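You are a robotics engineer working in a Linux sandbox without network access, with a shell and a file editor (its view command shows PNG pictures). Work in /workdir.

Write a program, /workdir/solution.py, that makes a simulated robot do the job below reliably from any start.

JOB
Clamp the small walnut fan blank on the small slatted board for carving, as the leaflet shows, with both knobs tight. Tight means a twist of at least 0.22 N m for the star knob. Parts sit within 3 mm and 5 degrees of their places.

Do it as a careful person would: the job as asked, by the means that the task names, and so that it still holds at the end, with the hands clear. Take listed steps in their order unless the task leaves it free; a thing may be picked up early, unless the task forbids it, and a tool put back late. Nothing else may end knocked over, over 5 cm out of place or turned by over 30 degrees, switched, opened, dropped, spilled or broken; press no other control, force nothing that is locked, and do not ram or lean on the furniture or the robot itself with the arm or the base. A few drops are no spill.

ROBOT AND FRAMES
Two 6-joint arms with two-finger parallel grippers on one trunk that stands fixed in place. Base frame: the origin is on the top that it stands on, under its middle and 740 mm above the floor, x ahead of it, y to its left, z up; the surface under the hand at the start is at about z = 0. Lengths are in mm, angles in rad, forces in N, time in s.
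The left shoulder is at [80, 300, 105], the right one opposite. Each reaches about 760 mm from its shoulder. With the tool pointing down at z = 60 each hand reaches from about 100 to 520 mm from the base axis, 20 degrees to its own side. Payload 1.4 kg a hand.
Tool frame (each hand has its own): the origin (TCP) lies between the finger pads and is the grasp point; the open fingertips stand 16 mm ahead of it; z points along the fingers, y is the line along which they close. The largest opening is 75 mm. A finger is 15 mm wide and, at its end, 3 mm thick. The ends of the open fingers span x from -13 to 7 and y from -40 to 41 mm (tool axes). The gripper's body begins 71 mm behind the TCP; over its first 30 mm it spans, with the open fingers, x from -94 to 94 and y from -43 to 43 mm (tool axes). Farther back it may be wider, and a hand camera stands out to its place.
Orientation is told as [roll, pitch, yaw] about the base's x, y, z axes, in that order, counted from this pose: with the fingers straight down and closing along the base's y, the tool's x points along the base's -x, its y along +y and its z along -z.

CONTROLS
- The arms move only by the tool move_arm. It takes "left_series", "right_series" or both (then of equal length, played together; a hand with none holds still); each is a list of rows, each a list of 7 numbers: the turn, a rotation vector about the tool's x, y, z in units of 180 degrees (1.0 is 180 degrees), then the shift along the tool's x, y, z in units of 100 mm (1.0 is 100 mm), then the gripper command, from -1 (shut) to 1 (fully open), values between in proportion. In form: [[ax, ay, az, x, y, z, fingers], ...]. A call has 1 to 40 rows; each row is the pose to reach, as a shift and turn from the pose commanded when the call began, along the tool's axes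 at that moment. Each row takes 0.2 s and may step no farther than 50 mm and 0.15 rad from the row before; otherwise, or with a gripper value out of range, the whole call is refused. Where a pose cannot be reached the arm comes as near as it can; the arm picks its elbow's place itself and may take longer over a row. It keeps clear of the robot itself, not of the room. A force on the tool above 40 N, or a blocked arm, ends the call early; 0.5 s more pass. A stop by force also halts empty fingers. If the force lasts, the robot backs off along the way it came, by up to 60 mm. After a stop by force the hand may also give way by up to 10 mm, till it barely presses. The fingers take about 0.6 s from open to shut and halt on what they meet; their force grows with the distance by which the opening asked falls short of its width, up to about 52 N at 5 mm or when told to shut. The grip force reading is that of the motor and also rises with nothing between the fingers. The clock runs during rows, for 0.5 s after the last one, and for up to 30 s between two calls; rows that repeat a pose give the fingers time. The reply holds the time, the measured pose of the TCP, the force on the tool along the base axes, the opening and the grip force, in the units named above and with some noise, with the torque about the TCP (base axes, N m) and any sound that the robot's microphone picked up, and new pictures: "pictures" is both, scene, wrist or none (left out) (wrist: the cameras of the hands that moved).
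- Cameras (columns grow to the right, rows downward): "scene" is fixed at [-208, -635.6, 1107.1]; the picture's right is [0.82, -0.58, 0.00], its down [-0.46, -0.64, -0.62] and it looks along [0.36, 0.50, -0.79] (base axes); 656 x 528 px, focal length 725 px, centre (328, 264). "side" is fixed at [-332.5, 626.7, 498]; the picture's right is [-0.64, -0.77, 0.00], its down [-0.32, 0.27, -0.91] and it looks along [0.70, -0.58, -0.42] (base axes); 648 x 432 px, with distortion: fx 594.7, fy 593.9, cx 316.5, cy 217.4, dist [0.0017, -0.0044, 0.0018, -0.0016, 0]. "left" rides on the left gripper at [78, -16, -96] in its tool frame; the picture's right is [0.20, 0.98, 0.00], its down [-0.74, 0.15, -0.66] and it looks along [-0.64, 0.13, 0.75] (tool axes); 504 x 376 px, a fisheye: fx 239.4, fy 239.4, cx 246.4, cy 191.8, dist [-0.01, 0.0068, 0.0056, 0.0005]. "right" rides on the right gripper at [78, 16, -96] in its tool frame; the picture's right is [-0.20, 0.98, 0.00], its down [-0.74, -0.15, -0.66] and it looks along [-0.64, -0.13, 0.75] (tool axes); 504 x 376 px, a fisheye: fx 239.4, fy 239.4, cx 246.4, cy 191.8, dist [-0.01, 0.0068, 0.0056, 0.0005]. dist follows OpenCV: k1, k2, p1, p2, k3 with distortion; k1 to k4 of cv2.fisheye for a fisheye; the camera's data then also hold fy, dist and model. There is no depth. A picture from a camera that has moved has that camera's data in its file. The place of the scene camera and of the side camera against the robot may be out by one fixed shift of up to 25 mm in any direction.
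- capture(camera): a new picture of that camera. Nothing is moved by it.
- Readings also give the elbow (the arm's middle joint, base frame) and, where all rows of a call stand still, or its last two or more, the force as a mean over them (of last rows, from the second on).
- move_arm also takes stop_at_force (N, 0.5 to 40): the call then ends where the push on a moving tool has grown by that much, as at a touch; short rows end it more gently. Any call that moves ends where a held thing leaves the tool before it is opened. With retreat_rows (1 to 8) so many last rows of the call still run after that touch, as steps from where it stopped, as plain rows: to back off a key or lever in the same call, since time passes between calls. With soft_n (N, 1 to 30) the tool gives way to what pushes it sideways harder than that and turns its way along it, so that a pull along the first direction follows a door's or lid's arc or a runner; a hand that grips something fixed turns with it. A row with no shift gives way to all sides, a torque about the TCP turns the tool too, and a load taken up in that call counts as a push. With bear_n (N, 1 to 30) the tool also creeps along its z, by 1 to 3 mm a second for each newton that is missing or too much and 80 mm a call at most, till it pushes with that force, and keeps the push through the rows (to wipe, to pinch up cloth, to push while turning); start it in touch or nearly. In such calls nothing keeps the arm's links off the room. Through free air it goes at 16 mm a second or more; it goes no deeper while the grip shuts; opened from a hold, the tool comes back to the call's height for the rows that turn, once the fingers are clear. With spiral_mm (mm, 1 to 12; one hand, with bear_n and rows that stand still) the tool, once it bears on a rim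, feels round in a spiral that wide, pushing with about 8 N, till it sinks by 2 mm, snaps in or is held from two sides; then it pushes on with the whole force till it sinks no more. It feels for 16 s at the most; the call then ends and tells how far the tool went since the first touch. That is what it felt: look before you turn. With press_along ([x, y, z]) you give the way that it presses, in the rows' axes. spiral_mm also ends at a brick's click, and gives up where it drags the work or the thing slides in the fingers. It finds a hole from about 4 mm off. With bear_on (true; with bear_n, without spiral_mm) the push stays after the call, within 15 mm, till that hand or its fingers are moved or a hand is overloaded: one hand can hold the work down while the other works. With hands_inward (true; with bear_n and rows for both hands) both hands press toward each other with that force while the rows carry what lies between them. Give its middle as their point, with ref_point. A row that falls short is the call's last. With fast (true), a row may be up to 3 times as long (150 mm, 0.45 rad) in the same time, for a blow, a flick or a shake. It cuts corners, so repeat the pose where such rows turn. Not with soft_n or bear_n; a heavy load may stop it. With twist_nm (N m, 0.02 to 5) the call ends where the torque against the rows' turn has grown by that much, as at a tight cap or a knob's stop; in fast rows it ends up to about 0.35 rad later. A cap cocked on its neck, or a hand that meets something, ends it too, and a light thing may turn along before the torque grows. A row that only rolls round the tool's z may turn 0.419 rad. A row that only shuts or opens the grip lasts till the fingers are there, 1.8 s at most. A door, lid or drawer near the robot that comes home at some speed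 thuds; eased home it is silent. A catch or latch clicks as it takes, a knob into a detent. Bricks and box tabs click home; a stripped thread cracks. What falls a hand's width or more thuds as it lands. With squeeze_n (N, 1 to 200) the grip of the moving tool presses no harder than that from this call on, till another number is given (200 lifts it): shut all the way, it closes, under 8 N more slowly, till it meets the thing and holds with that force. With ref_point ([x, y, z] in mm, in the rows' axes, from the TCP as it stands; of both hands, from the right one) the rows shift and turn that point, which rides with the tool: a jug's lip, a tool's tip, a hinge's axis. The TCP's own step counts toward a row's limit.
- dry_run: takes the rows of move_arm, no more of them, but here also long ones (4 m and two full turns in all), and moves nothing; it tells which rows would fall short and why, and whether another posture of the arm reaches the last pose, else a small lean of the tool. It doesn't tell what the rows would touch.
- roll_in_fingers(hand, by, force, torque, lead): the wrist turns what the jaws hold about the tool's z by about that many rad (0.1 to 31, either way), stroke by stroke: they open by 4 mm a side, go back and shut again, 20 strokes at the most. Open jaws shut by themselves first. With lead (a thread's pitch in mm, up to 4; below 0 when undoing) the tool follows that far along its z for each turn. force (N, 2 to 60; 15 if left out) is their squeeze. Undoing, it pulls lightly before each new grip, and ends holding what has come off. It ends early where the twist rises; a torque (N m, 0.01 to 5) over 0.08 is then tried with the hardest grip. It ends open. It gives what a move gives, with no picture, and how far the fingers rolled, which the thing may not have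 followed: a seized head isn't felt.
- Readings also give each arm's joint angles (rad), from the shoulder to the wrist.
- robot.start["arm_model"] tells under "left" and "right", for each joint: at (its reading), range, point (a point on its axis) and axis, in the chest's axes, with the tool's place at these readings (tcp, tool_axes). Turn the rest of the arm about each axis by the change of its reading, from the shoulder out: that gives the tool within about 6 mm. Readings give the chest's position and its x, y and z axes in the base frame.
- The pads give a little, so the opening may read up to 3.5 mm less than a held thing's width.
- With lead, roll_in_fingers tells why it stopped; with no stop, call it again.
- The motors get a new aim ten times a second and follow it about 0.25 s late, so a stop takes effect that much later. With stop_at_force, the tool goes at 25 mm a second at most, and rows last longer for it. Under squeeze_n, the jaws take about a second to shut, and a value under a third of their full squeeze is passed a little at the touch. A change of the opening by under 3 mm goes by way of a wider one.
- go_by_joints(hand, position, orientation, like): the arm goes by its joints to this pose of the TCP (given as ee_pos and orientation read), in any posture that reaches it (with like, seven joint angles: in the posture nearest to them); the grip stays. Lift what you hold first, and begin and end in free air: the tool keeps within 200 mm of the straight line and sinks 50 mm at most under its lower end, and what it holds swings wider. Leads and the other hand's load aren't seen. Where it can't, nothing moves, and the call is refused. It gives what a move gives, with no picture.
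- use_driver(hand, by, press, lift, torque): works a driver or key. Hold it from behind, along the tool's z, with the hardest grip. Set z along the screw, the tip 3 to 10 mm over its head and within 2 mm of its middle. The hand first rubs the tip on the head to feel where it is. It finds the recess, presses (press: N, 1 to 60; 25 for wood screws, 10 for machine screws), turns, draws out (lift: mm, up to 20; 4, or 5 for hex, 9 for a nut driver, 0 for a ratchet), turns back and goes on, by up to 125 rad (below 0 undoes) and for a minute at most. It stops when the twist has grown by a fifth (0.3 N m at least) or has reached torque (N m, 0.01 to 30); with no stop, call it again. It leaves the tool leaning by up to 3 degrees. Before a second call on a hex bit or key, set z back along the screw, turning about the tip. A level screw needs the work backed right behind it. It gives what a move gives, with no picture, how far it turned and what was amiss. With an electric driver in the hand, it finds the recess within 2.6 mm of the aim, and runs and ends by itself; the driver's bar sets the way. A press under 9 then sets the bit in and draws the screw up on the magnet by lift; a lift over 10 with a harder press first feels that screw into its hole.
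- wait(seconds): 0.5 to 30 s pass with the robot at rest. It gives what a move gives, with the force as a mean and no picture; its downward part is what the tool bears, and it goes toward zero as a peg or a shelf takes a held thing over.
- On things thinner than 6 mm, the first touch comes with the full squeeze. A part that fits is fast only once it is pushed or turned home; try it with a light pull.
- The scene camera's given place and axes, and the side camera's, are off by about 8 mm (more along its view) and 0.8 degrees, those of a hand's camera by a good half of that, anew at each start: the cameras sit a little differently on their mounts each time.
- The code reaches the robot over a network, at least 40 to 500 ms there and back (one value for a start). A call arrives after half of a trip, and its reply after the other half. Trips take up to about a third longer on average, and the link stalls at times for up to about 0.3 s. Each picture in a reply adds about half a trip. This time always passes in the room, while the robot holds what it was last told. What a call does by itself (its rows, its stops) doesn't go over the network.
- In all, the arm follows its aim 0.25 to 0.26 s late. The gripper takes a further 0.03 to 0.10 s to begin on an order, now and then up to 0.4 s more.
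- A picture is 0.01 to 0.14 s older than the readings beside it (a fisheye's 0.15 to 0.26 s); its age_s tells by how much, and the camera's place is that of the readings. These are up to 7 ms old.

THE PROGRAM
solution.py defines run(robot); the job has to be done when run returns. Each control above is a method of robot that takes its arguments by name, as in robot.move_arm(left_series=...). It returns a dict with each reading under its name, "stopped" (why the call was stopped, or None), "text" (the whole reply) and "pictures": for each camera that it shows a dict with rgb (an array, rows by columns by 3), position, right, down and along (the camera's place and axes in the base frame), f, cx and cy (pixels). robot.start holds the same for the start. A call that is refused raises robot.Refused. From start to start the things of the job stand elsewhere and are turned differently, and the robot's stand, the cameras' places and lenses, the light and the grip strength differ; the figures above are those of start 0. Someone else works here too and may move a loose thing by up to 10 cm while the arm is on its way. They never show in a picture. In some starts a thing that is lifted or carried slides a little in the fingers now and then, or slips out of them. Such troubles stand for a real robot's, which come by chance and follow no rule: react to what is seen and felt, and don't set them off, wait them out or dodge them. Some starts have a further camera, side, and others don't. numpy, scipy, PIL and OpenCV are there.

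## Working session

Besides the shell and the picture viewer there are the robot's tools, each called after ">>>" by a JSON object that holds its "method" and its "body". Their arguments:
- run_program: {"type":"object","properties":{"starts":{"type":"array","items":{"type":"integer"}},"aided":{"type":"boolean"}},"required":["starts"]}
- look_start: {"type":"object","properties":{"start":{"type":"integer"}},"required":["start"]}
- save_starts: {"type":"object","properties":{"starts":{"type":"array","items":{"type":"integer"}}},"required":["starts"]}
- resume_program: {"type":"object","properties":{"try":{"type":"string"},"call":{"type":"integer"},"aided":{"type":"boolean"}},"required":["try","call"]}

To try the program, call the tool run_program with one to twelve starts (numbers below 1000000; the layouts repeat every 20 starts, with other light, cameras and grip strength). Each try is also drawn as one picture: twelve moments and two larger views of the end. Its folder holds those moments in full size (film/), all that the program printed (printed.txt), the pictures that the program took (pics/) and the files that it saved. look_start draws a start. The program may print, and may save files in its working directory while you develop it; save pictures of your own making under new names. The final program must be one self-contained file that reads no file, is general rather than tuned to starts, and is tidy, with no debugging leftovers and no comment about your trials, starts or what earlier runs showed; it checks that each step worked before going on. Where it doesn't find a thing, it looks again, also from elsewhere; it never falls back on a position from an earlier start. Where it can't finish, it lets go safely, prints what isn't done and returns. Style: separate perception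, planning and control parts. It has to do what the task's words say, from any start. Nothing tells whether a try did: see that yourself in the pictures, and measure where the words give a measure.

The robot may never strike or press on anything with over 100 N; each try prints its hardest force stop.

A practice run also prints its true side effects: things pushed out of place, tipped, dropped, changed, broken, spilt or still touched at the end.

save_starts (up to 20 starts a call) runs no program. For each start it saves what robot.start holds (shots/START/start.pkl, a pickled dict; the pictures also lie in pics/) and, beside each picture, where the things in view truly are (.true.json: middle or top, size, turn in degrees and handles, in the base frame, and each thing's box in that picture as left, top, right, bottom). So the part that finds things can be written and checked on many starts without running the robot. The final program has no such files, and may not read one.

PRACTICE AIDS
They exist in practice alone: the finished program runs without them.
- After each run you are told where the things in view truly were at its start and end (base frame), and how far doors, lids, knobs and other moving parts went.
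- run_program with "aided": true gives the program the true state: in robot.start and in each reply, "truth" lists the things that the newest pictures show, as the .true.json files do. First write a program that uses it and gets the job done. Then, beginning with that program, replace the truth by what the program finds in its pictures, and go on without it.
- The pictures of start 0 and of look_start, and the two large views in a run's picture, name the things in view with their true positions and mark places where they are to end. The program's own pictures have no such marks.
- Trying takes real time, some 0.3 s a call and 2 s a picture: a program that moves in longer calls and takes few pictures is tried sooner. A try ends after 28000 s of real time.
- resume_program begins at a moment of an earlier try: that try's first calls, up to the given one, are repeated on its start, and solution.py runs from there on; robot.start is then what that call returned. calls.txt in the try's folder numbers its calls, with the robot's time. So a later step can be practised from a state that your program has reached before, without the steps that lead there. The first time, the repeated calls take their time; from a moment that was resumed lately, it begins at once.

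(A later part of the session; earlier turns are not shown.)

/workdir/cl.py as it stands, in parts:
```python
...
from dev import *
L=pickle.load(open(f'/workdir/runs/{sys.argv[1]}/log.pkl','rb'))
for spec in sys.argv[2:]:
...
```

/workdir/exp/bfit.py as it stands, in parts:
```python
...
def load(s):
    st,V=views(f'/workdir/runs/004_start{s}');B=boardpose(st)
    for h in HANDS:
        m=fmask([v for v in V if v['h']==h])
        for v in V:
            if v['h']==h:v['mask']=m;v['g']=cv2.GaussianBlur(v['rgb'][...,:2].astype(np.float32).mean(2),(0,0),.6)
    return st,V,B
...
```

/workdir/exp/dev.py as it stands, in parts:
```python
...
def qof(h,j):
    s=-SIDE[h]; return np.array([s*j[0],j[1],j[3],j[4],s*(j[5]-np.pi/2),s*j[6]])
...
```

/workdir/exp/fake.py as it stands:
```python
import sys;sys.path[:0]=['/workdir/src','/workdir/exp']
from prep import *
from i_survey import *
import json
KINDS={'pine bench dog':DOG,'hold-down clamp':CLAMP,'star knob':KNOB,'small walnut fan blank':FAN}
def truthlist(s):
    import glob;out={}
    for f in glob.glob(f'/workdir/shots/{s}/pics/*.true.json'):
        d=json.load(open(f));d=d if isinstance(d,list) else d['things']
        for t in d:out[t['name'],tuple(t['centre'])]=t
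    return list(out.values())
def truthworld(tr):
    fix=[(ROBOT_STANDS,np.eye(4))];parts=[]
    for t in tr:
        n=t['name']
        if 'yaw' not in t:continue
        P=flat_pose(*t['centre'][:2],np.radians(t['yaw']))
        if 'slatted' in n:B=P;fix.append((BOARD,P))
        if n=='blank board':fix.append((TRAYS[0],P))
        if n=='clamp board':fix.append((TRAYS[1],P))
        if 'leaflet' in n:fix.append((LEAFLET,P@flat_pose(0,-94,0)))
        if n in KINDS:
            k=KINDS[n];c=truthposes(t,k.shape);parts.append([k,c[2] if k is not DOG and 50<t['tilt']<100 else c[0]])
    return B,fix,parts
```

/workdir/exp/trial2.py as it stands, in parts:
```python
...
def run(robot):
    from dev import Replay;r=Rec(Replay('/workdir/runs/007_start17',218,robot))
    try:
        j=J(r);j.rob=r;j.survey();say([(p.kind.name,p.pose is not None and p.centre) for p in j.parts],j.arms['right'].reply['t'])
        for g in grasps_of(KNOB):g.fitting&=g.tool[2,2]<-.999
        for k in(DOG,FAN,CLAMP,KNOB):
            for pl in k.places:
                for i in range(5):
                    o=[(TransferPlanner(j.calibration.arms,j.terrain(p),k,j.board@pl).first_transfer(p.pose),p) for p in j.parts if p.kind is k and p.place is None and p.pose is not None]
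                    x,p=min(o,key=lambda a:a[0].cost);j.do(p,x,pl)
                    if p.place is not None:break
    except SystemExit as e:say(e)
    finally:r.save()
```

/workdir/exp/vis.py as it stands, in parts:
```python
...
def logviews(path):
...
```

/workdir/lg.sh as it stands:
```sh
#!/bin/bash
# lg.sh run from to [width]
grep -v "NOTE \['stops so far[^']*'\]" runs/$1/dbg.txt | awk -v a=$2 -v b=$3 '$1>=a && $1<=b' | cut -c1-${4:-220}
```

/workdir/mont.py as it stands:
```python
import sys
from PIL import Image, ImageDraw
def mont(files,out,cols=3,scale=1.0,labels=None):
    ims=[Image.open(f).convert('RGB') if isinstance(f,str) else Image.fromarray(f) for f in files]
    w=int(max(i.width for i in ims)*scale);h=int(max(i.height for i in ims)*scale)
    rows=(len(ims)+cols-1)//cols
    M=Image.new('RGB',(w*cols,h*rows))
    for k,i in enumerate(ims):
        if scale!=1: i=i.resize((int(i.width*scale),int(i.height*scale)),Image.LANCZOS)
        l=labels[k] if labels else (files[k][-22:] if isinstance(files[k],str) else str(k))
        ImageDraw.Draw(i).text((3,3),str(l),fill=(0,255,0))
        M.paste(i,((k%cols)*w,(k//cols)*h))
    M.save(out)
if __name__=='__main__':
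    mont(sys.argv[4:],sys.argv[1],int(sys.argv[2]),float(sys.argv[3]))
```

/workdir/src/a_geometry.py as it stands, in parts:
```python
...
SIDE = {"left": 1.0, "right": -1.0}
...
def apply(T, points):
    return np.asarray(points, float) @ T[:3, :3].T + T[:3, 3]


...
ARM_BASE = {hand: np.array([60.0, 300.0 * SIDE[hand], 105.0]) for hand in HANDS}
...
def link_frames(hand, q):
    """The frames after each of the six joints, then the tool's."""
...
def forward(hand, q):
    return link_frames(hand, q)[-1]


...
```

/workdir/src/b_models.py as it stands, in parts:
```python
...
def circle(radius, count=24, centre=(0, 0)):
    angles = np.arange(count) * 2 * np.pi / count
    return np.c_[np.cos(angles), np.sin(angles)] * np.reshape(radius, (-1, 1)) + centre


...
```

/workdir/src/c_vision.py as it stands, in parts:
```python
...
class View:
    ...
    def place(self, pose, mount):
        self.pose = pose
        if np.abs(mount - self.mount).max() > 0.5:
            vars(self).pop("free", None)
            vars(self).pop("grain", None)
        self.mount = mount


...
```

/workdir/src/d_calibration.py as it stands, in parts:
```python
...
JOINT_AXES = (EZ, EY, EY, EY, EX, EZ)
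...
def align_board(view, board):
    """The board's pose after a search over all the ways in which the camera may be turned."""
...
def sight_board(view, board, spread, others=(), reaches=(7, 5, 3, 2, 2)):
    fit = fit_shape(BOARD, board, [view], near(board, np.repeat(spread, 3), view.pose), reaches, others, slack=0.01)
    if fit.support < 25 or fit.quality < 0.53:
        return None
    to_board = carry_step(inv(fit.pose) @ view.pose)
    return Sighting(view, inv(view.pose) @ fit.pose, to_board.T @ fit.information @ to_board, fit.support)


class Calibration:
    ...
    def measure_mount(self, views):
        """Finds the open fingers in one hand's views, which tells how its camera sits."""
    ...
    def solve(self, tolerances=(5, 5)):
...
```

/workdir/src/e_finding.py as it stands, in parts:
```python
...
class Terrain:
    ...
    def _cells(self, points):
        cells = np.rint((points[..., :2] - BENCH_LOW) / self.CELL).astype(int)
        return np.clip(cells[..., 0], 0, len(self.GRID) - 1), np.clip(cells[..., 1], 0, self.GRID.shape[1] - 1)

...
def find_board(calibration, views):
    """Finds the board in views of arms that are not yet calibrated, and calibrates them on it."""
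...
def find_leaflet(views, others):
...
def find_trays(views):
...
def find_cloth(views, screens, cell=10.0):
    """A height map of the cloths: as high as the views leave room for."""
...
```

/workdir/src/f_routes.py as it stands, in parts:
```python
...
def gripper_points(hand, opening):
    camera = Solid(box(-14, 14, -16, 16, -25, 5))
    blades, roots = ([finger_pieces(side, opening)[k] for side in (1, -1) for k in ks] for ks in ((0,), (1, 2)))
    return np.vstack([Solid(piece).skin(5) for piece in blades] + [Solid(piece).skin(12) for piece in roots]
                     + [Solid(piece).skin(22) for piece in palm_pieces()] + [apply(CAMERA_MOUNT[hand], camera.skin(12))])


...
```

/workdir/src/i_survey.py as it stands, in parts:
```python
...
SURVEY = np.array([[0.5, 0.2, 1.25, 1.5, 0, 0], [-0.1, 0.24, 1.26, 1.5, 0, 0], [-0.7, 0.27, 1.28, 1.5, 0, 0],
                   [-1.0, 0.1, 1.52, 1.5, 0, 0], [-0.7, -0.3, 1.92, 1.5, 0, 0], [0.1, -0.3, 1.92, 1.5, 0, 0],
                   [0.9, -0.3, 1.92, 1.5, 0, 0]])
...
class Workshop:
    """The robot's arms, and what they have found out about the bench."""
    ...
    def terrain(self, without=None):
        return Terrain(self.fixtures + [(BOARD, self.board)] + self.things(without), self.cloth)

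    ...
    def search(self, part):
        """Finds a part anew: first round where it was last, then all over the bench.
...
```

```bash
cd /workdir && export OMP_NUM_THREADS=1 OPENBLAS_NUM_THREADS=1 && cat > t11.py <<'EOF'
import sys,re,collections;sys.path[:0]=['/workdir/src','/workdir/exp']
from dev import *
from f_routes import *
D=pickle.load(open('runs/013_start0/dry.pkl','rb'))+pickle.load(open('runs/013_start5/dry.pkl','rb'))
why=collections.Counter();bad=[];good=[];oth=[]
for h,Q,t in D:
    m=re.search(r'short: row ([\d, ]+) \(row (\d+): ([^;]*);',t)
    if not m: why[t[:30]]+=1;good+=[(h,Q[-1]),(h,Q[-5]),(h,Q[-10])] if 'every' in t else [];continue
    rows=[int(x) for x in m[1].split(',')];why[m[3]]+=1
    if 'body' in m[3] and int(m[2])==rows[0]:
        bad.append((h,Q[rows[0]-1]))
        if rows[0]>2:good.append((h,Q[rows[0]-3]))
    else:oth.append((h,Q[int(m[2])-1],m[3]))
if __name__=='__main__':
    print(why)
    for o in oth[:14]:print(o)
    for h,q in bad[:45]:
        T=forward(h,q);P=apply(T,gripper_points(h,75));F=link_frames(h,q);s=SIDE[h]
        print(h[0],q,'tcp',T[:3,3].round()*[1,s,1],'cam',apply(T,CAMERA_MOUNT[h][:3,3]).round()*[1,s,1],'wr',F[4][:3,3].round()*[1,s,1],'rT %.0f rB %.0f'%(np.hypot(*P[:,:2].T).min(),np.hypot(*(P[:,:2]-ARM_BASE[h][:2]).T).min()))
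EOF
python3 t11.py; python3 mont.py v/m.png 2 1 start0/pics/000_scene.png start0/pics/000_side.png
```

```text
Counter({'every row is in reach': 1322, "the arm would meet the robot's body": 356, 'joint 6 at its end (1 is at the shoulder)': 68, 'joint 4 at its end (1 is at the shoulder)': 24, 'the arm would meet the other arm': 22, 'joint 4, 6 at its end (1 is at the shoulder)': 8})
('left', array([-1.72,  0.23,  1.86,  0.63, -0.68,  1.43]), 'joint 4 at its end (1 is at the shoulder)')
('left', array([-1.33,  0.48,  1.78, -0.07,  0.88,  0.7 ]), 'the arm would meet the other arm')
('left', array([-1.09,  0.02,  2.28,  0.03,  0.35,  1.79]), 'joint 4, 6 at its end (1 is at the shoulder)')
('right', array([ 0.92, -0.27,  2.84, -0.46, -0.42, -1.99]), 'joint 6 at its end (1 is at the shoulder)')
('right', array([ 0.95,  0.02,  1.88,  1.26,  0.01, -1.86]), 'joint 6 at its end (1 is at the shoulder)')
('left', array([-1.11, -0.14,  1.77,  1.31,  0.19,  1.71]), 'joint 4 at its end (1 is at the shoulder)')
('left', array([-1.29,  0.9 ,  0.96,  1.33, -0.3 ,  1.5 ]), 'joint 6 at its end (1 is at the shoulder)')
('left', array([ 1.42,  0.15,  2.24,  1.51,  0.76, -1.56]), 'joint 6 at its end (1 is at the shoulder)')
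('right', array([1.54, 0.34, 1.8 , 0.08, 0.27, 0.89]), 'the arm would meet the other arm')
('left', array([-1.33,  0.49,  1.35,  1.29,  0.01,  1.44]), 'joint 4, 6 at its end (1 is at the shoulder)')
('right', array([ 1.06,  0.15,  2.03,  0.79,  0.01, -1.79]), 'joint 6 at its end (1 is at the shoulder)')
('right', array([ 1.09,  0.32,  1.89,  0.2 , -1.06, -1.45]), 'joint 4 at its end (1 is at the shoulder)')
('right', array([ 1.22,  0.19,  1.87,  1.36,  0.47, -1.41]), 'joint 6 at its end (1 is at the shoulder)')
('left', array([-1.65, -0.03,  2.34,  1.13, -0.38,  1.08]), 'joint 6 at its end (1 is at the shoulder)')
l [-1.28 -0.53  2.39  1.39 -0.19 -0.64] tcp [ 88. 228.  84.] cam [  2. 247. 172.] wr [ 98. 175. 247.] rT 158 rB 56
l [ 1.42 -0.1   2.3   1.43  0.04  0.25] tcp [ 67. 376.  79.] cam [ 55. 351. 201.] wr [ 88. 489. 206.] rT 334 rB 28
r [ 0.38 -0.08  2.41  1.43  0.28 -1.2 ] tcp [162. 351.  71.] cam [204. 376. 187.] wr [223. 235. 183.] rT 264 rB 53
r [ 1.3  -0.67  2.33  1.34  0.3   0.17] tcp [126. 221. 111.] cam [ 49. 287. 183.] wr [ 91. 189. 276.] rT 142 rB 0
l [ 0.21 -0.51  2.35  1.27  0.08  0.3 ] tcp [167. 323.  87.] cam [ 82. 321. 179.] wr [202. 331. 255.] rT 303 rB 5
r [ 0.89 -0.66  2.29  1.37 -0.01 -0.04] tcp [121. 225. 115.] cam [ 54. 288. 199.] wr [134. 209. 285.] rT 168 rB 1
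r [-0.43  0.1   2.25  1.44 -0.44 -0.27] tcp [169. 284.  80.] cam [138. 320. 196.] wr [259. 391. 180.] rT 297 rB 58
l [1.63 0.08 2.35 1.24 0.57 0.19] tcp [137. 405.  55.] cam [ 88. 374. 165.] wr [ 48. 510. 159.] rT 355 rB 50
r [ 1.58  0.54  2.06 -0.48  0.49 -1.53] tcp [ 171. -203.   44.] cam [195. -90.  92.] wr [ 55. -96. 112.] rT 71 rB 354
l [ 1.7  -0.29  2.35  1.3  -0.   -0.58] tcp [ 71. 402.  69.] cam [131. 375. 176.] wr [ 39. 471. 223.] rT 367 rB 70
l [-1.49 -0.05  2.1   1.09 -0.07  1.29] tcp [133.  65.  72.] cam [194. 108. 173.] wr [ 80.  49. 235.] rT 47 rB 179
r [-1.27  0.17  2.42  1.14 -0.4   0.44] tcp [165. 361.  27.] cam [173. 365. 152.] wr [121. 494. 126.] rT 359 rB 72
l [-1.31 -0.62  2.45  1.15  0.04  0.65] tcp [111. 188.  71.] cam [126. 280. 154.] wr [ 94. 174. 242.] rT 130 rB 54
l [-1.59 -0.01  2.11  1.03  0.    1.2 ] tcp [95. 55. 55.] cam [164.  97. 151.] wr [ 55.  40. 222.] rT 14 rB 182
r [-1.77 -0.8   2.34  1.43 -0.    0.32] tcp [ 59. 375. 112.] cam [115. 299. 194.] wr [ 43. 384. 283.] rT 295 rB 34
r [-0.31 -0.46  2.28  1.38 -0.35 -0.15] tcp [168. 280. 110.] cam [ 89. 285. 206.] wr [203. 345. 265.] rT 274 rB 8
r [-0.66 -0.55  2.36  1.4  -0.02  1.17] tcp [167. 329.  94.] cam [206. 262. 192.] wr [162. 380. 258.] rT 310 rB 48
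l [-0.56 -0.23  2.32  1.5   0.2  -1.03] tcp [ 92. 196.  96.] cam [ 82. 138. 206.] wr [204. 209. 226.] rT 132 rB 56
r [ 1.27  0.59  1.4   1.2  -0.67 -1.46] tcp [ 111. -101.   50.] cam [218. -44.  79.] wr [180. -93. 207.] rT 84 rB 336
l [ 1.09 -0.51  2.56  0.96 -0.02  0.57] tcp [ 98. 430.  33.] cam [ 34. 365. 119.] wr [128. 430. 202.] rT 335 rB 51
l [-0.85 -1.04  2.49  1.24  0.09 -0.3 ] tcp [100. 211.  94.] cam [  8. 271. 153.] wr [ 99. 255. 260.] rT 180 rB 22
l [ 1.03 -0.63  2.26  1.5  -0.05  0.2 ] tcp [ 83. 371. 123.] cam [ 46. 299. 218.] wr [119. 397. 289.] rT 270 rB 3
l [ 0.06  0.02  2.24  1.49 -0.04  0.02] tcp [137. 312.  88.] cam [129. 293. 211.] wr [269. 312. 197.] rT 293 rB 49
l [ 1.39 -0.37  2.4   1.31 -0.17 -1.99] tcp [ 96. 435.  52.] cam [186. 481. 125.] wr [ 88. 453. 223.] rT 362 rB 67
l [-0.19 -1.01  2.42  1.27  0.04  1.16] tcp [183. 310. 118.] cam [116. 394. 182.] wr [121. 288. 276.] rT 242 rB 26
l [-1.45  0.91  0.94  1.27 -1.01 -1.54] tcp [ 236. -166.   58.] cam [ 116. -195.   43.] wr [ 120. -179.  184.] rT 177 rB 423
l [ 1.54 -0.01  2.22  1.49  0.35  0.88] tcp [ 87. 396.  80.] cam [  7. 385. 175.] wr [ 65. 510. 208.] rT 362 rB 78
r [0.44 0.18 2.27 1.47 0.21 0.06] tcp [139. 298.  75.] cam [129. 258. 193.] wr [258. 207. 161.] rT 254 rB 52
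l [ 0.93 -0.85  2.69  0.94 -0.64 -1.34] tcp [ 97. 457.  52.] cam [186. 374.  78.] wr [120. 380. 204.] rT 360 rB 64
l [ 0.08 -0.28  2.24  1.49 -0.16  0.03] tcp [142. 335. 108.] cam [ 96. 302. 220.] wr [234. 315. 252.] rT 290 rB 11
r [ 1.36  0.01  2.07  0.88 -0.02  1.28] tcp [77.  1. 63.] cam [ -4.   9. 157.] wr [117.  27. 228.] rT 5 rB 224
r [-1.33 -0.37  2.44  1.31 -0.46 -1.68] tcp [120. 402.  49.] cam [ 11. 434. 100.] wr [ 96. 446. 213.] rT 367 rB 61
l [-1.7  -0.17  2.66 -0.29 -0.64  1.71] tcp [153. -36. 104.] cam [172.  66. 174.] wr [ 31.  70. 162.] rT 32 rB 191
r [-0.33 -1.25  2.56  1.11 -0.23  1.82] tcp [226. 273. 148.] cam [198. 213. 253.] wr [ 97. 313. 254.] rT 264 rB 3
l [ 1.41 -0.15  2.32  1.2   0.46  0.4 ] tcp [138. 414.  62.] cam [ 73. 365. 156.] wr [ 92. 497. 204.] rT 345 rB 40
r [ 1.67  0.22  1.8   1.12  0.22 -0.04] tcp [71. 15. 75.] cam [ 45.  97. 165.] wr [ 28. -24. 236.] rT 1 rB 173
l [-1.54  0.46  1.69  0.84  0.06 -0.31] tcp [ 48. -69.  14.] cam [ 13.  13. 101.] wr [ 72. -86. 183.] rT 5 rB 259
l [ 0.43 -0.81  2.26  1.46 -0.07  0.72] tcp [120. 373. 136.] cam [ 25. 365. 217.] wr [134. 334. 303.] rT 315 rB 27
l [ 1.9   0.33  2.32  1.31  0.64 -0.75] tcp [141. 446.  61.] cam [119. 496. 174.] wr [-10. 508. 116.] rT 404 rB 102
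r [ 1.13 -0.93  2.64  1.    0.09  0.73] tcp [103. 174.  56.] cam [  3. 217. 117.] wr [ 99. 219. 222.] rT 148 rB 51
r [1.7  0.39 1.87 1.5  0.82 0.96] tcp [130.  86.  80.] cam [ 13. 121. 108.] wr [ 20.  -2. 178.] rT 9 rB 163
l [ 1.67 -0.35  2.41  1.09 -0.08 -1.07] tcp [ 71. 450.  48.] cam [156. 436. 138.] wr [ 43. 471. 216.] rT 393 rB 89
r [ 1.73  0.17  2.09  1.01  0.72 -0.58] tcp [150.  50.  80.] cam [119. 118. 180.] wr [ 16.  21. 184.] rT 6 rB 160
r [ 0.64 -0.71  2.4   1.39 -0.01  0.18] tcp [111. 251.  93.] cam [ 29. 276. 185.] wr [143. 238. 262.] rT 209 rB 19
r [-0.61 -0.08  2.29  1.49  0.7   0.63] tcp [ 79. 420. 105.] cam [120. 317. 163.] wr [217. 411. 207.] rT 310 rB 41
```

View /workdir/v/m.png

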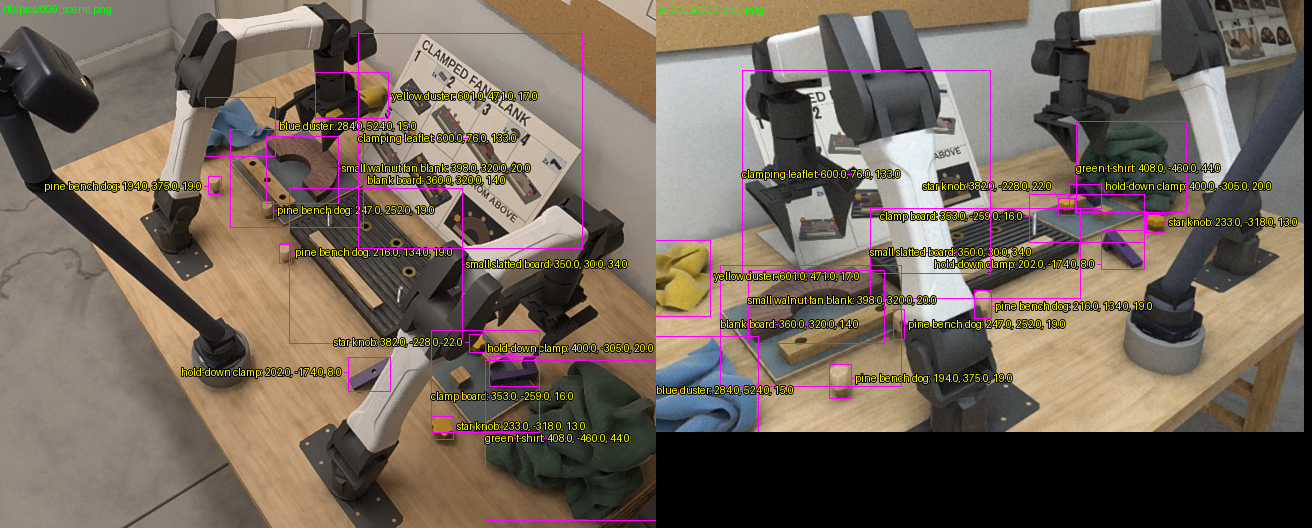

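```bash
cd /workdir && export OMP_NUM_THREADS=1 OPENBLAS_NUM_THREADS=1 && cat > t12.py <<'EOF'
from t11 import *
from scipy.optimize import minimize
def seg(P,a,b):
    d=b-a;t=np.clip(((P-a)*d).sum(-1)/(d*d).sum(-1),0,1);return np.linalg.norm(P-a-t[...,None]*d,axis=-1)
M=np.array([-1,1,1,1,-1,-1])
def prep(L):
    Q=np.array([q if h=='left' else q*M for h,q in L]);F=np.array([link_frames('left',q) for q in Q]);return Q,F
Qb,Fb=prep(bad);Qg,Fg=prep(good)
S0=np.array([[0,40,8,10],[0,-40,8,10],[-15,48,-30,22],[-15,-48,-30,22],[-70,45,-55,25],[-70,-45,-55,25],[-15,0,-70,35],[-44,0,-110,35],[-44,0,-165,40],[-110,0,-165,35],[84,-16,-104,24]],float)
def dist(F,S):
    P=np.einsum('nij,kj->nki',F[:,-1,:3,:3],S[:,:3])+F[:,-1,None,:3,3]
    P=np.concatenate([P,F[:,3,None,:3,3]],1);r=np.r_[S[:,3],35]
    ob=[(np.array([0,0,-50.]),np.array([0,0,45.])),(np.array([0,0,70.]),np.array([-200,0,600.])),(np.array([60,300,-50.]),np.array([60,300,90.])),(F[:,1,None,:3,3],F[:,2,None,:3,3]),(np.array([70,-300,-50.]),np.array([70,-300,110.]))]
    return np.array([seg(P,a,b)-r for a,b in ob])
db,dg=dist(Fb,S0),dist(Fg,S0)
def loss(R,w=4):
    b=(db.min(2)-R[:,None]).min(0);g=(dg.min(2)-R[:,None]).min(0)
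    return w*np.logaddexp(0,b/3).sum()+np.logaddexp(0,-g/3).sum()
if __name__=='__main__':
  for w in (1,10):
    R=minimize(loss,[55,30,50,45,50],args=(w,),method='Powell').x;print(R)
    b=(db-R[:,None,None]);g=(dg-R[:,None,None])
    print('bad',np.percentile(b.min((0,2)),[0,5,25,50,75,95,99,100]),'good',np.percentile(g.min((0,2)),[0,.2,1,3,5,10]))
  for i in np.argsort(-b.min((0,2)))[:14]:print(round(b[:,i].min()),np.unravel_index(b[:,i].argmin(),b[:,i].shape),Qb[i],Fb[i,-1,:3,3].round())
  print(collections.Counter([tuple(map(int,np.unravel_index(b[:,i].argmin(),b[:,i].shape))) for i in range(len(Qb))]))
  for i in np.argsort(g.min((0,2)))[:8]:print(round(g[:,i].min()),np.unravel_index(g[:,i].argmin(),g[:,i].shape),Qg[i],Fg[i,-1,:3,3].round())
EOF
python3 t12.py | sed 's/np.int64//g'
```

```text
[48.59 27.48 65.49 27.85 74.21]
bad [-58.13 -21.22 -10.84  -5.46   1.43  27.13  40.2   70.  ] good [-33.45 -13.    -4.67   2.     5.72  15.38]
[58.34 51.69 80.36 32.25 89.27]
bad [-82.34 -40.14 -27.03 -19.95  -9.82  10.73  23.87  50.34] good [-51.26 -32.63 -20.82 -13.06  -8.14   0.57]
50 ((0), (5)) [-0.97  0.14  2.32  0.24  0.96  1.79] [166. -56.  33.]
46 ((1), (1)) [-1.12 -0.    1.94  0.76  1.05  1.49] [103. -68. 160.]
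33 ((4), (4)) [-1.27  0.59  1.4   1.2   0.67  1.46] [ 111. -101.   50.]
26 ((2), (8)) [-1.83 -0.42  2.8   0.58 -0.69  0.94] [155. 138.  30.]
22 ((2), (0)) [ 1.71  0.08  2.27  1.2   0.29 -0.22] [ 99. 433.  44.]
20 ((1), (5)) [-1.31  0.13  2.03  0.98  0.16  1.48] [149.  29.  34.]
18 ((2), (0)) [ 1.87  0.29  2.24  1.25  0.42 -0.35] [102. 439.  41.]
16 ((2), (1)) [-0.94  0.62  2.05  1.5  -0.11 -0.1 ] [137. 217.  42.]
16 ((2), (10)) [ 0.63 -0.48  2.65  0.87 -0.54 -1.01] [137. 423.  13.]
16 ((2), (3)) [-1.15 -0.28  2.3   1.28  0.39  1.58] [104. 147.  66.]
16 ((1), (4)) [-1.36 -0.33  2.23  1.02  0.45  1.44] [78. 63. 96.]
15 ((2), (2)) [ 1.9   0.33  2.32  1.31  0.64 -0.75] [141. 446.  61.]
14 ((2), (2)) [ 1.84  0.22  2.44  0.98  0.57 -0.65] [137. 443.  14.]
13 ((2), (1)) [ 0.84  0.31  2.19  1.42 -0.03  1.55] [107. 427.  26.]
Counter({(2, 10): 53, (2, 2): 41, (2, 0): 34, (2, 3): 34, (2, 1): 30, (3, 10): 29, (1, 9): 24, (1, 10): 18, (1, 5): 16, (2, 4): 12, (2, 5): 11, (1, 8): 7, (0, 5): 7, (1, 3): 4, (4, 1): 4, (2, 8): 4, (0, 3): 4, (4, 4): 3, (0, 1): 3, (1, 11): 3, (1, 1): 3, (4, 3): 2, (4, 5): 2, (0, 9): 2, (4, 10): 1, (0, 10): 1, (2, 9): 1, (1, 6): 1, (0, 0): 1, (1, 4): 1})
-51 ((1), (9)) [-1.56  0.16  2.27  0.81 -0.68  0.9 ] [194.  79.  42.]
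-43 ((0), (9)) [-1.57  0.13  2.75 -0.32 -0.98  1.36] [222.  61.  31.]
-42 ((1), (9)) [-1.58 -0.17  2.6  -0.2  -0.61  1.62] [186. -31. 109.]
-37 ((1), (10)) [-1.73 -0.38  2.17  1.03 -0.53 -1.8 ] [ 66.  35. 134.]
-37 ((1), (9)) [-1.57  0.18  2.3  -0.28 -0.16  1.45] [ 131. -149.   66.]
-37 ((1), (9)) [-1.54  0.08  2.31  0.37 -0.68  1.16] [206.   3.  57.]
-35 ((4), (4)) [-1.58  0.6   1.43  0.44 -0.69  1.34] [ 192. -219.  124.]
-33 ((1), (9)) [-1.64 -0.19  2.4   0.72 -0.8   0.9 ] [188.  79. 101.]
```

```bash
cd /workdir && export OMP_NUM_THREADS=1 OPENBLAS_NUM_THREADS=1 && cat > t13.py <<'EOF'
from t12 import *
keep=dg.min((0,2))<130;Fg=Fg[keep];Qg=Qg[keep];print(len(Fg))
F=np.concatenate([Fb,Fg]);y=np.r_[np.ones(len(Fb)),-np.ones(len(Fg))];Q=np.concatenate([Qb,Qg])
def model(p):
    S=np.array([[p[0],p[1],p[2]],[p[0],-p[1],p[2]],[p[4],p[5],p[6]],[p[4],-p[5],p[6]],[p[8],p[9],p[10]],[p[8],-p[9],p[10]],[-44,0,-130],[-44,0,-175],[p[12],p[13],p[14]]])
    r=np.array([p[3],p[3],p[7],p[7],p[11],p[11],p[16],p[17],p[15],p[18]])
    P=np.concatenate([np.einsum('nij,kj->nki',F[:,-1,:3,:3],S)+F[:,-1,None,:3,3],F[:,3,None,:3,3]],1)
    o=p[19:];A=np.array
    ob=[(A([o[0],0,-50.]),A([o[0],0,o[1]]),o[2]),(A([o[0],0,70.]),A([o[3],0,600.]),o[4]),(A([60,300,-50.]),F[:,0,None,:3]@A([o[5],0,o[6],1]),o[7]),(F[:,1,None,:3,3],F[:,2,None,:3,3],o[8]),(A([60,-300,-50.]),A([75,-306,105.]),o[7]),
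        (A([60,300-o[9],o[10]]),A([60,300+o[9],o[10]]),o[11]),(A([60,-300-o[9],o[10]]),A([60,-300+o[9],o[10]]),o[11])]
    return np.array([seg(P,a,b)-r-R for a,b,R in ob])
p0=np.array([0,40,5,12, -15,45,-35,25, -70,40,-60,25, 84,-16,-104,26, 35,40,35, 0,45,55,-200,28,10,-10,60,30,80,0,35.])
def loss(p,w):
    d=model(p);m=d.min((0,2));d=m-2*np.log(np.exp(-(d-m[:,None])/2).sum((0,2)))
    return (np.where(y>0,w,1)*np.logaddexp(0,y*d/2.5)).sum()+(((p-p0)/12)**2).sum()/2
p=minimize(loss,p0,args=(3,),method='L-BFGS-B',options=dict(maxiter=60,eps=1e-4)).x;print(p[:19].round(),p[19:].round())
d=model(p);m=d.min((0,2))
print('bad',np.percentile(m[y>0],[0,5,25,50,75,95,99,100]),'good',np.percentile(m[y<0],[0,.2,1,3,5,10]))
for i in np.argsort(-m*(y>0))[:8]:print(round(m[i]),tuple(map(int,np.unravel_index(d[:,i].argmin(),d[:,i].shape))),Q[i],F[i,-1,:3,3].round())
print(collections.Counter([tuple(map(int,np.unravel_index(d[:,i].argmin(),d[:,i].shape))) for i in range(len(Qb))]))
EOF
time python3 t13.py
```

```text
2504
[  -3.   38.    6.   10.  -12.   41.  -54.   27.  -68.   14.  -60.   48.   82.  -18. -105.   18.   22.   27.   53.] [   5.   58.   52. -173.   31.   23.    1.   47.   38.   71.   30.   46.]
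bad [-37.29 -26.41 -11.94  -7.42  -3.98   2.09  19.27  59.91] good [-18.59 -11.91  -5.95  -2.21  -0.02   4.33]
60 (0, 1) [-1.12 -0.    1.94  0.76  1.05  1.49] [103. -68. 160.]
47 (0, 1) [-1.27  0.59  1.4   1.2   0.67  1.46] [ 111. -101.   50.]
43 (0, 5) [-0.97  0.14  2.32  0.24  0.96  1.79] [166. -56.  33.]
20 (1, 9) [-1.9  -0.15  2.17  1.46 -0.97 -1.05] [124. 131. 132.]
19 (2, 3) [-0.89 -0.89  2.39  1.28  0.42  1.94] [135. 159. 128.]
13 (0, 4) [-1.68  0.15  2.82 -0.42 -1.04  1.44] [199.  62.  29.]
12 (1, 4) [-1.36 -0.33  2.23  1.02  0.45  1.44] [78. 63. 96.]
12 (0, 5) [-1.42  0.17  2.5  -0.66  0.19  1.55] [ 140. -144.   70.]
Counter({(3, 8): 51, (2, 2): 28, (2, 8): 28, (2, 3): 28, (0, 5): 28, (2, 0): 23, (5, 1): 20, (5, 0): 18, (2, 1): 14, (1, 8): 13, (2, 4): 12, (2, 5): 9, (0, 4): 9, (0, 1): 8, (1, 9): 8, (0, 3): 8, (5, 2): 7, (6, 1): 6, (5, 8): 5, (1, 5): 5, (5, 4): 4, (5, 5): 4, (0, 8): 4, (6, 5): 3, (5, 3): 3, (1, 3): 2, (1, 4): 2, (6, 8): 1, (1, 7): 1, (0, 0): 1, (2, 7): 1, (6, 0): 1, (0, 2): 1})
real	1m2.105s
user	0m56.674s
sys	0m4.102s
```

```bash
cd /workdir && ./lg.sh 012_start18 0 2000 200 | grep -E 'STROKE|wind|thread|END'; ./lg.sh 012_start5 0 2000 200 | grep -E 'STROKE|wind|thread|END'
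```

```text
314 t538   thread True 230
319 t544 STROKE left 240 [0.0 0.0 23.5] [0.0 0.0 -1.0]
336 t572    wind 195 False 17 8 8 5 11 4 9 5
347 t593    wind 240 False -4 6 7 11 9 7 9 3 12
358 t616    wind 240 False -4 9 8 8 10 11 6 5 5
369 t638    wind 240 False -3 6 6 3 5 7 9 4 6
380 t661    wind 240 False -6 2 6 2 11 9 7 7 9
391 t683    wind 240 False -2 10 8 7 11 6 8 6 9
402 t705    wind 240 False -3 7 2 3 11 10 8 9 12
413 t726    wind 166 True -7 6 9 4 6 33 45 76
440 t775   thread True 95
446 t782 STROKE left 120 [-1.4 0.0 23.3] [0.3 0.0 -0.9]
461 t805    wind 100 False 10 24 11 23 18 12
471 t821    wind 120 False 0 30 22 22 18 14 46 48
479 t835    wind 120 False -5 19 32 17 14 28
487 t849    wind 120 False -2 21 17 16 12 25
495 t863    wind 120 False -4 15 26 15 -8 38
505 t879    wind 120 False 0 21 14 29 16 46 32 22
515 t895    wind 120 False -8 23 22 21 20 36 10 11
524 t910    wind 120 False -2 27 15 28 18 10 45
535 t927    wind 120 False -6 15 28 24 33 21 28 3 -12
544 t942    wind 120 False -2 30 15 13 37 13 28
555 t959    wind 120 False -3 27 18 24 31 37 25 9 12
565 t975    wind 120 False -6 23 16 30 31 16 44 19
575 t991    wind 120 False 0 23 20 15 17 21 23 23
585 t1007    wind 120 False -2 26 12 22 19 47 1 -5
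593 t1021    wind 120 False -6 20 19 21 6 5
606 t1040    wind 120 False -7 14 23 27 25 28 41 42 25 15 32
613 t1052    wind 38 True -6 76 70
628 t1087 END [] cpu38
512 t922   thread True 230
517 t927 STROKE right 240 [0.0 0.0 23.5] [0.0 0.0 -1.0]
533 t955    wind 186 False 11 7 5 8 6 5 9 11
544 t977    wind 240 False -3 9 7 6 6 11 9 10 8
555 t1001    wind 240 False -2 11 9 10 10 10 11 6 7
566 t1024    wind 240 False -3 7 5 5 8 8 2 8 11
577 t1047    wind 240 False -2 8 8 7 8 8 7 5 8
588 t1070    wind 240 False -5 10 5 11 8 6 4 6 1
599 t1093    wind 240 False 0 9 10 8 8 11 9 7 1
609 t1114    wind 180 True 0 10 8 9 8 18 81
737 t1331 END ['star knob not fitted', 'star knob not tight'] cpu83
```

```bash
cd /workdir && export OMP_NUM_THREADS=1 OPENBLAS_NUM_THREADS=1 && cat > t14.py <<'EOF'
import sys;sys.path[:0]=['/workdir/src','/workdir/exp']
from dev import *
from d_calibration import JOINT_AXES
L=pickle.load(open('runs/012_start18/log.pkl','rb'));h='left'
for a,b in ((327,413),(452,613)):
  R=[]
  for i in range(a,b+1):
    n,k,o=L[i]
    if n=='capture' or o[h+'_gripper_width']>35:continue
    if n=='move_arm' and abs(k[h+'_series'][-1][2])<.005:continue
    q=qof(h,o[h+'_joint angles']);F=link_frames(h,q);T=F[-1];f=np.array(o[h+'_force']);m=np.array(o[h+'_moment'])
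    tau=np.array([(F[j][:3,:3]@JOINT_AXES[j])@(m+np.cross((T-F[j])[:3,3]/1000,f)) for j in range(6)])
    R.append([i,q[5],m@T[:3,2]/T[2,2],m[2],*(T[:3,:3].T@f),*tau])
  R=np.array(R);print('i q6 twist mz f(tool) tau');print(R[-(8 if a<400 else 26):]);print('mean',R[:-3].mean(0),'\nsd',R[:-3].std(0))
EOF
python3 t14.py
```

```text
i q6 twist mz f(tool) tau
[[406.    -1.41   0.06   0.09   1.47   1.3   -0.54  -0.38   0.41   0.83   0.88  -0.05  -0.  ]
 [407.    -0.92   0.09   0.12   1.49  -0.33   0.12  -0.35   0.32   0.47   0.4   -0.09  -0.1 ]
 [408.    -0.44   0.04   0.06   5.62   0.84   0.93  -0.56   0.14   1.38   0.91  -0.12   0.  ]
 [409.     0.02   0.06   0.07   0.27  -0.19  -0.43   0.01  -0.1    0.01   0.11  -0.1   -0.07]
 [410.     0.45   0.33   0.33  -4.92   2.03  -1.87   0.11  -0.86  -1.97  -1.28  -0.04  -0.24]
 [411.     0.56   0.45   0.46  -2.86   0.8   -0.68   0.11  -0.3   -0.93  -0.64   0.01  -0.42]
 [412.     0.68   0.76   0.74  -5.11   3.47  -4.19   0.39  -0.89  -2.02  -0.7    0.15  -0.6 ]
 [413.     0.68   0.49   0.5   -2.76   0.25  -1.12  -0.08  -0.63  -1.09  -0.71   0.08  -0.48]]
mean [369.65   0.26   0.08   0.08   0.39   0.73  -0.89  -0.07  -0.24  -0.25  -0.02  -0.05  -0.04] 
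sd [23.83  1.08  0.04  0.04  2.12  1.93  1.26  0.31  0.54  0.98  0.65  0.13  0.1 ]
i q6 twist mz f(tool) tau
[[579.    -0.41   0.26   0.08  -4.18  -0.36  -0.92   0.61  -1.28  -1.58  -0.97   0.13  -0.25]
 [580.    -0.27   0.12   0.06  -4.24  -0.45  -1.22   0.3   -0.97  -1.25  -0.57   0.1   -0.13]
 [581.     0.24   0.22   0.05   3.47  -0.53  -1.15   0.24   0.77   1.5    1.45   0.17  -0.23]
 [582.     0.38   0.19   0.08   5.51  -2.83  -3.34  -0.04  -0.21   1.4    1.68   0.24  -0.3 ]
 [583.     0.91   0.48   0.09   1.1   -1.66  -1.97   0.25   0.31   1.02   1.42   0.36  -0.51]
 [584.     1.07   0.01   0.05   1.11  -5.5   -0.07  -0.76   0.18   1.11   1.13   0.36  -0.26]
 [585.     1.18  -0.05   0.09  -1.91   6.33  -2.12   0.76  -1.94  -2.56  -2.04  -0.17   0.33]
 [589.    -0.4    0.2    0.09  -7.87  -3.    -0.25   0.16  -1.55  -2.63  -1.85   0.21  -0.31]
 [590.     0.11   0.19   0.07   3.35  -0.52  -0.99   0.01   0.32   1.     0.92   0.24  -0.2 ]
 [591.     0.63   0.21   0.09   0.72   0.01  -0.41   0.33   0.12   0.28   0.31   0.1   -0.19]
 [592.     0.77   0.06   0.09   4.47  -4.07  -2.     0.35  -0.35   0.94   1.07   0.12  -0.23]
 [593.     1.18   0.05   0.11   3.47  -8.34  -1.53   0.22   0.01   1.7    1.97   0.05  -0.42]
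 [597.    -0.4    0.14   0.09  -7.59  -3.05  -1.57  -0.02  -1.8   -2.57  -1.49   0.23  -0.26]
 [598.     0.1    0.23   0.07  -3.18   1.31  -0.18   0.54  -0.27  -0.68  -0.34   0.1   -0.15]
 [599.     0.24   0.27   0.05   2.35   0.05  -1.07   0.38   0.54   1.08   1.11   0.22  -0.24]
 [600.     0.38   0.25   0.03   4.95  -1.53  -1.91   0.3    0.38   1.51   1.52   0.31  -0.29]
 [601.     0.51   0.28   0.07   1.3   -0.54   0.06   0.13   0.72   0.89   0.76   0.25  -0.28]
 [602.     0.66   0.41   0.07   1.99  -0.63  -0.13   0.4    1.1    1.37   1.23   0.27  -0.4 ]
 [603.     0.8    0.42   0.11   0.57   0.44  -0.1    0.46   0.84   0.84   0.81   0.14  -0.37]
 [604.     0.94   0.25   0.14   2.69  -5.34  -1.96  -0.11   0.01   1.36   1.67   0.23  -0.46]
 [605.     1.09   0.15   0.12   2.43  -5.64  -1.87   0.11  -0.34   1.     1.36   0.32  -0.39]
 [606.     1.16   0.32   0.12   2.31  -4.28  -0.66   0.34   0.77   1.62   1.69   0.09  -0.49]
 [610.    -0.45   0.76   0.59  -1.51   0.13  -2.17   0.78  -1.39  -1.06  -0.41  -0.03  -0.68]
 [611.    -0.44   0.37   0.44  -1.64  -1.07  -0.53   0.26  -0.56  -0.72  -0.44  -0.26  -0.39]
 [612.    -0.32   0.7    0.64  -2.77  -2.23  -2.08  -0.09  -1.6   -1.62  -0.87   0.07  -0.74]
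 [613.    -0.32   0.52   0.6   -3.08  -1.98  -0.63   0.1   -0.75  -1.11  -0.67  -0.21  -0.56]]
mean [533.75   0.39   0.22   0.08   0.14  -0.97  -1.15   0.24  -0.24   0.14   0.42   0.18  -0.25] 
sd [44.44  0.55  0.12  0.05  4.    3.15  0.99  0.32  0.75  1.37  1.15  0.11  0.14]
```

```bash
cd /workdir; export OMP_NUM_THREADS=1 OPENBLAS_NUM_THREADS=1; cat t6.py; ./lg.sh 012_start0 80 436 120 | grep 'ident clamp' | head -30; python3 - <<'EOF'
import sys;sys.path[:0]=['/workdir/exp']
from vis import *
st,V=logviews('runs/012_start0')
W=[v for v in V if 410<v.i<=435]
mont([v.picture['rgb'] for v in W[:6]],'v/m.png',3,1,[v.i for v in W])
EOF
```

```text
import sys;sys.path.insert(0,'exp')
from fake import *
from dev import Replay
import pickle
for s in (17,9):
    w=Workshop(Replay(f'runs/007_start{s}',1000));w.survey()
    st,V=logviews(f'runs/007_start{s}')
    for v in V:w.calibration.place(v)
    for a in w.arms.values():a.robot=None
    for g in w.calibration.sightings:
        for k in('image','colour','free','grain'):vars(g.view).pop(k,None)
    pickle.dump((w,V),open(f'v/w7_{s}.pkl','wb'))
80 t127    ident clamp q0.47/178 [409.0 -309.5 19.9] T90 y155
80 t127    ident clamp q0.78/289 [200.7 -174.7 8.3] T18 y167
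80 t127    ident clamp q0.78/289 [200.7 -174.7 8.3] T18 y167
306 t469    ident clamp q0.79/74 [327.8 -79.8 47.0] T1 y90
319 t497    ident clamp q0.50/153 [405.4 -309.0 17.6] T88 y156
397 t665    ident clamp q0.31/82 [417.6 -311.7 19.5] T90 y157
423 t722    ident clamp q0.88/83 [398.7 -307.4 17.4] T88 y153
435 t748    ident clamp q0.69/257 [401.6 -307.1 20.6] T89 y155
```

View /workdir/v/m.png

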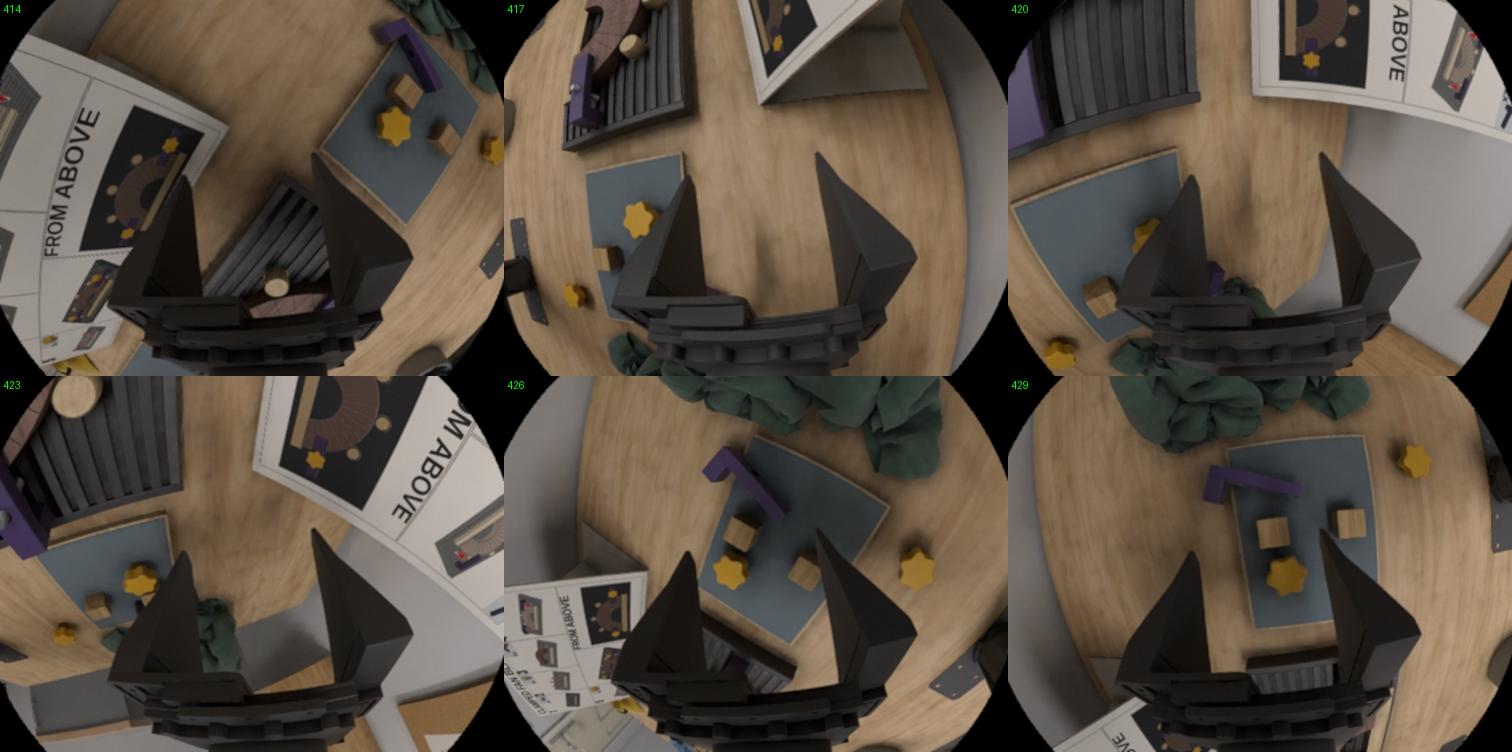

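```bash
cd /workdir && export OMP_NUM_THREADS=1 OPENBLAS_NUM_THREADS=1; cat > exp/ws.py <<'EOF'
"load(run) -> workshop rebuilt from a run's log (calibration cached), all views, survey views, true parts at the start"
from fake import *
import types,re
cv2.setNumThreads(1)
def load(run,fresh=False):
    path='/workdir/runs/'+run;st,V=logviews(path);s=int(run.split('start')[1]);f=f'/workdir/v/ws_{run}.pkl'
    w=Workshop(types.SimpleNamespace(start=st));C=w.calibration
    sw=[v for h in HANDS for v in [v for v in V if v.hand==h][:len(SURVEY) if int(run[:3])>13 else 7]]
    if run.startswith('004'):S=sw+[v for h in HANDS for v in [v for v in V if v.hand==h][7:22:3]]
    elif os.path.exists(path+'/dbg.txt') and (m:=re.search(r'(\d+) t\d+ SURVEY',open(path+'/dbg.txt').read())):S=[v for v in V if v.i<=int(m[1])]
    else:S=V[:24]
    if fresh or not os.path.exists(f):
        for h in HANDS:C.measure_mount([v for v in sw if v.hand==h])
        find_board(C,[C.place(v) for v in sw])
        for v in S:
            if v not in sw and (g:=sight_board(C.place(v),align_board(v,C.board),(10,.04))):C.sightings.append(g);C.solve((30,10))
        C.solve();[C.place(v) for v in S]
        fx=find_leaflet(S,[(BOARD,C.board)])+find_trays(S)
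        pickle.dump(([a.values for a in C.arms.values()],C.board,[([LEAFLET,*TRAYS].index(a),b) for a,b in fx]),open(f,'wb'))
    vals,C.board,fx=pickle.load(open(f,'rb'));w.fixtures+=[([LEAFLET,*TRAYS][a],b) for a,b in fx]
    for a,x in zip(C.arms.values(),vals):a.values=x
    for v in V:C.place(v)
    return w,V,S,[(KINDS[t['name']],t) for t in truthlist(s%20) if t['name'] in KINDS]
def hmap(t,marks=()):
    im=cv2.applyColorMap((255*np.sqrt(t.heights.clip(0,200)/200)).astype(np.uint8),cv2.COLORMAP_TURBO)[...,::-1].copy()
    for p in marks:cv2.circle(im,tuple(int(c) for c in t._cells(np.array(p))[::-1]),3,(255,255,255),-1)
    return np.ascontiguousarray(im[::-1,::-1])
RUNS=['004_start0','004_start5','004_start8','004_start12','004_start13','004_start18','007_start17','007_start9','012_start0','012_start5','012_start9','012_start18']
EOF
cat > t15.py <<'EOF'
import sys;sys.path.insert(0,'exp')
from ws import *
ims=[]
for r in RUNS[int(sys.argv[1])::2]:
    w,V,S,tr=load(r);w.cloth=find_cloth(S,w.fixtures[:2]);ims.append(hmap(w.terrain(),[t['centre'] for k,t in tr]))
mont(ims[2:],f'v/m{sys.argv[1]}.png',2,1,RUNS[int(sys.argv[1])::2][2:])
EOF
time (python3 t15.py 0 & python3 t15.py 1; wait)
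```

```text
real	0m46.952s
user	1m24.426s
sys	0m3.467s
```

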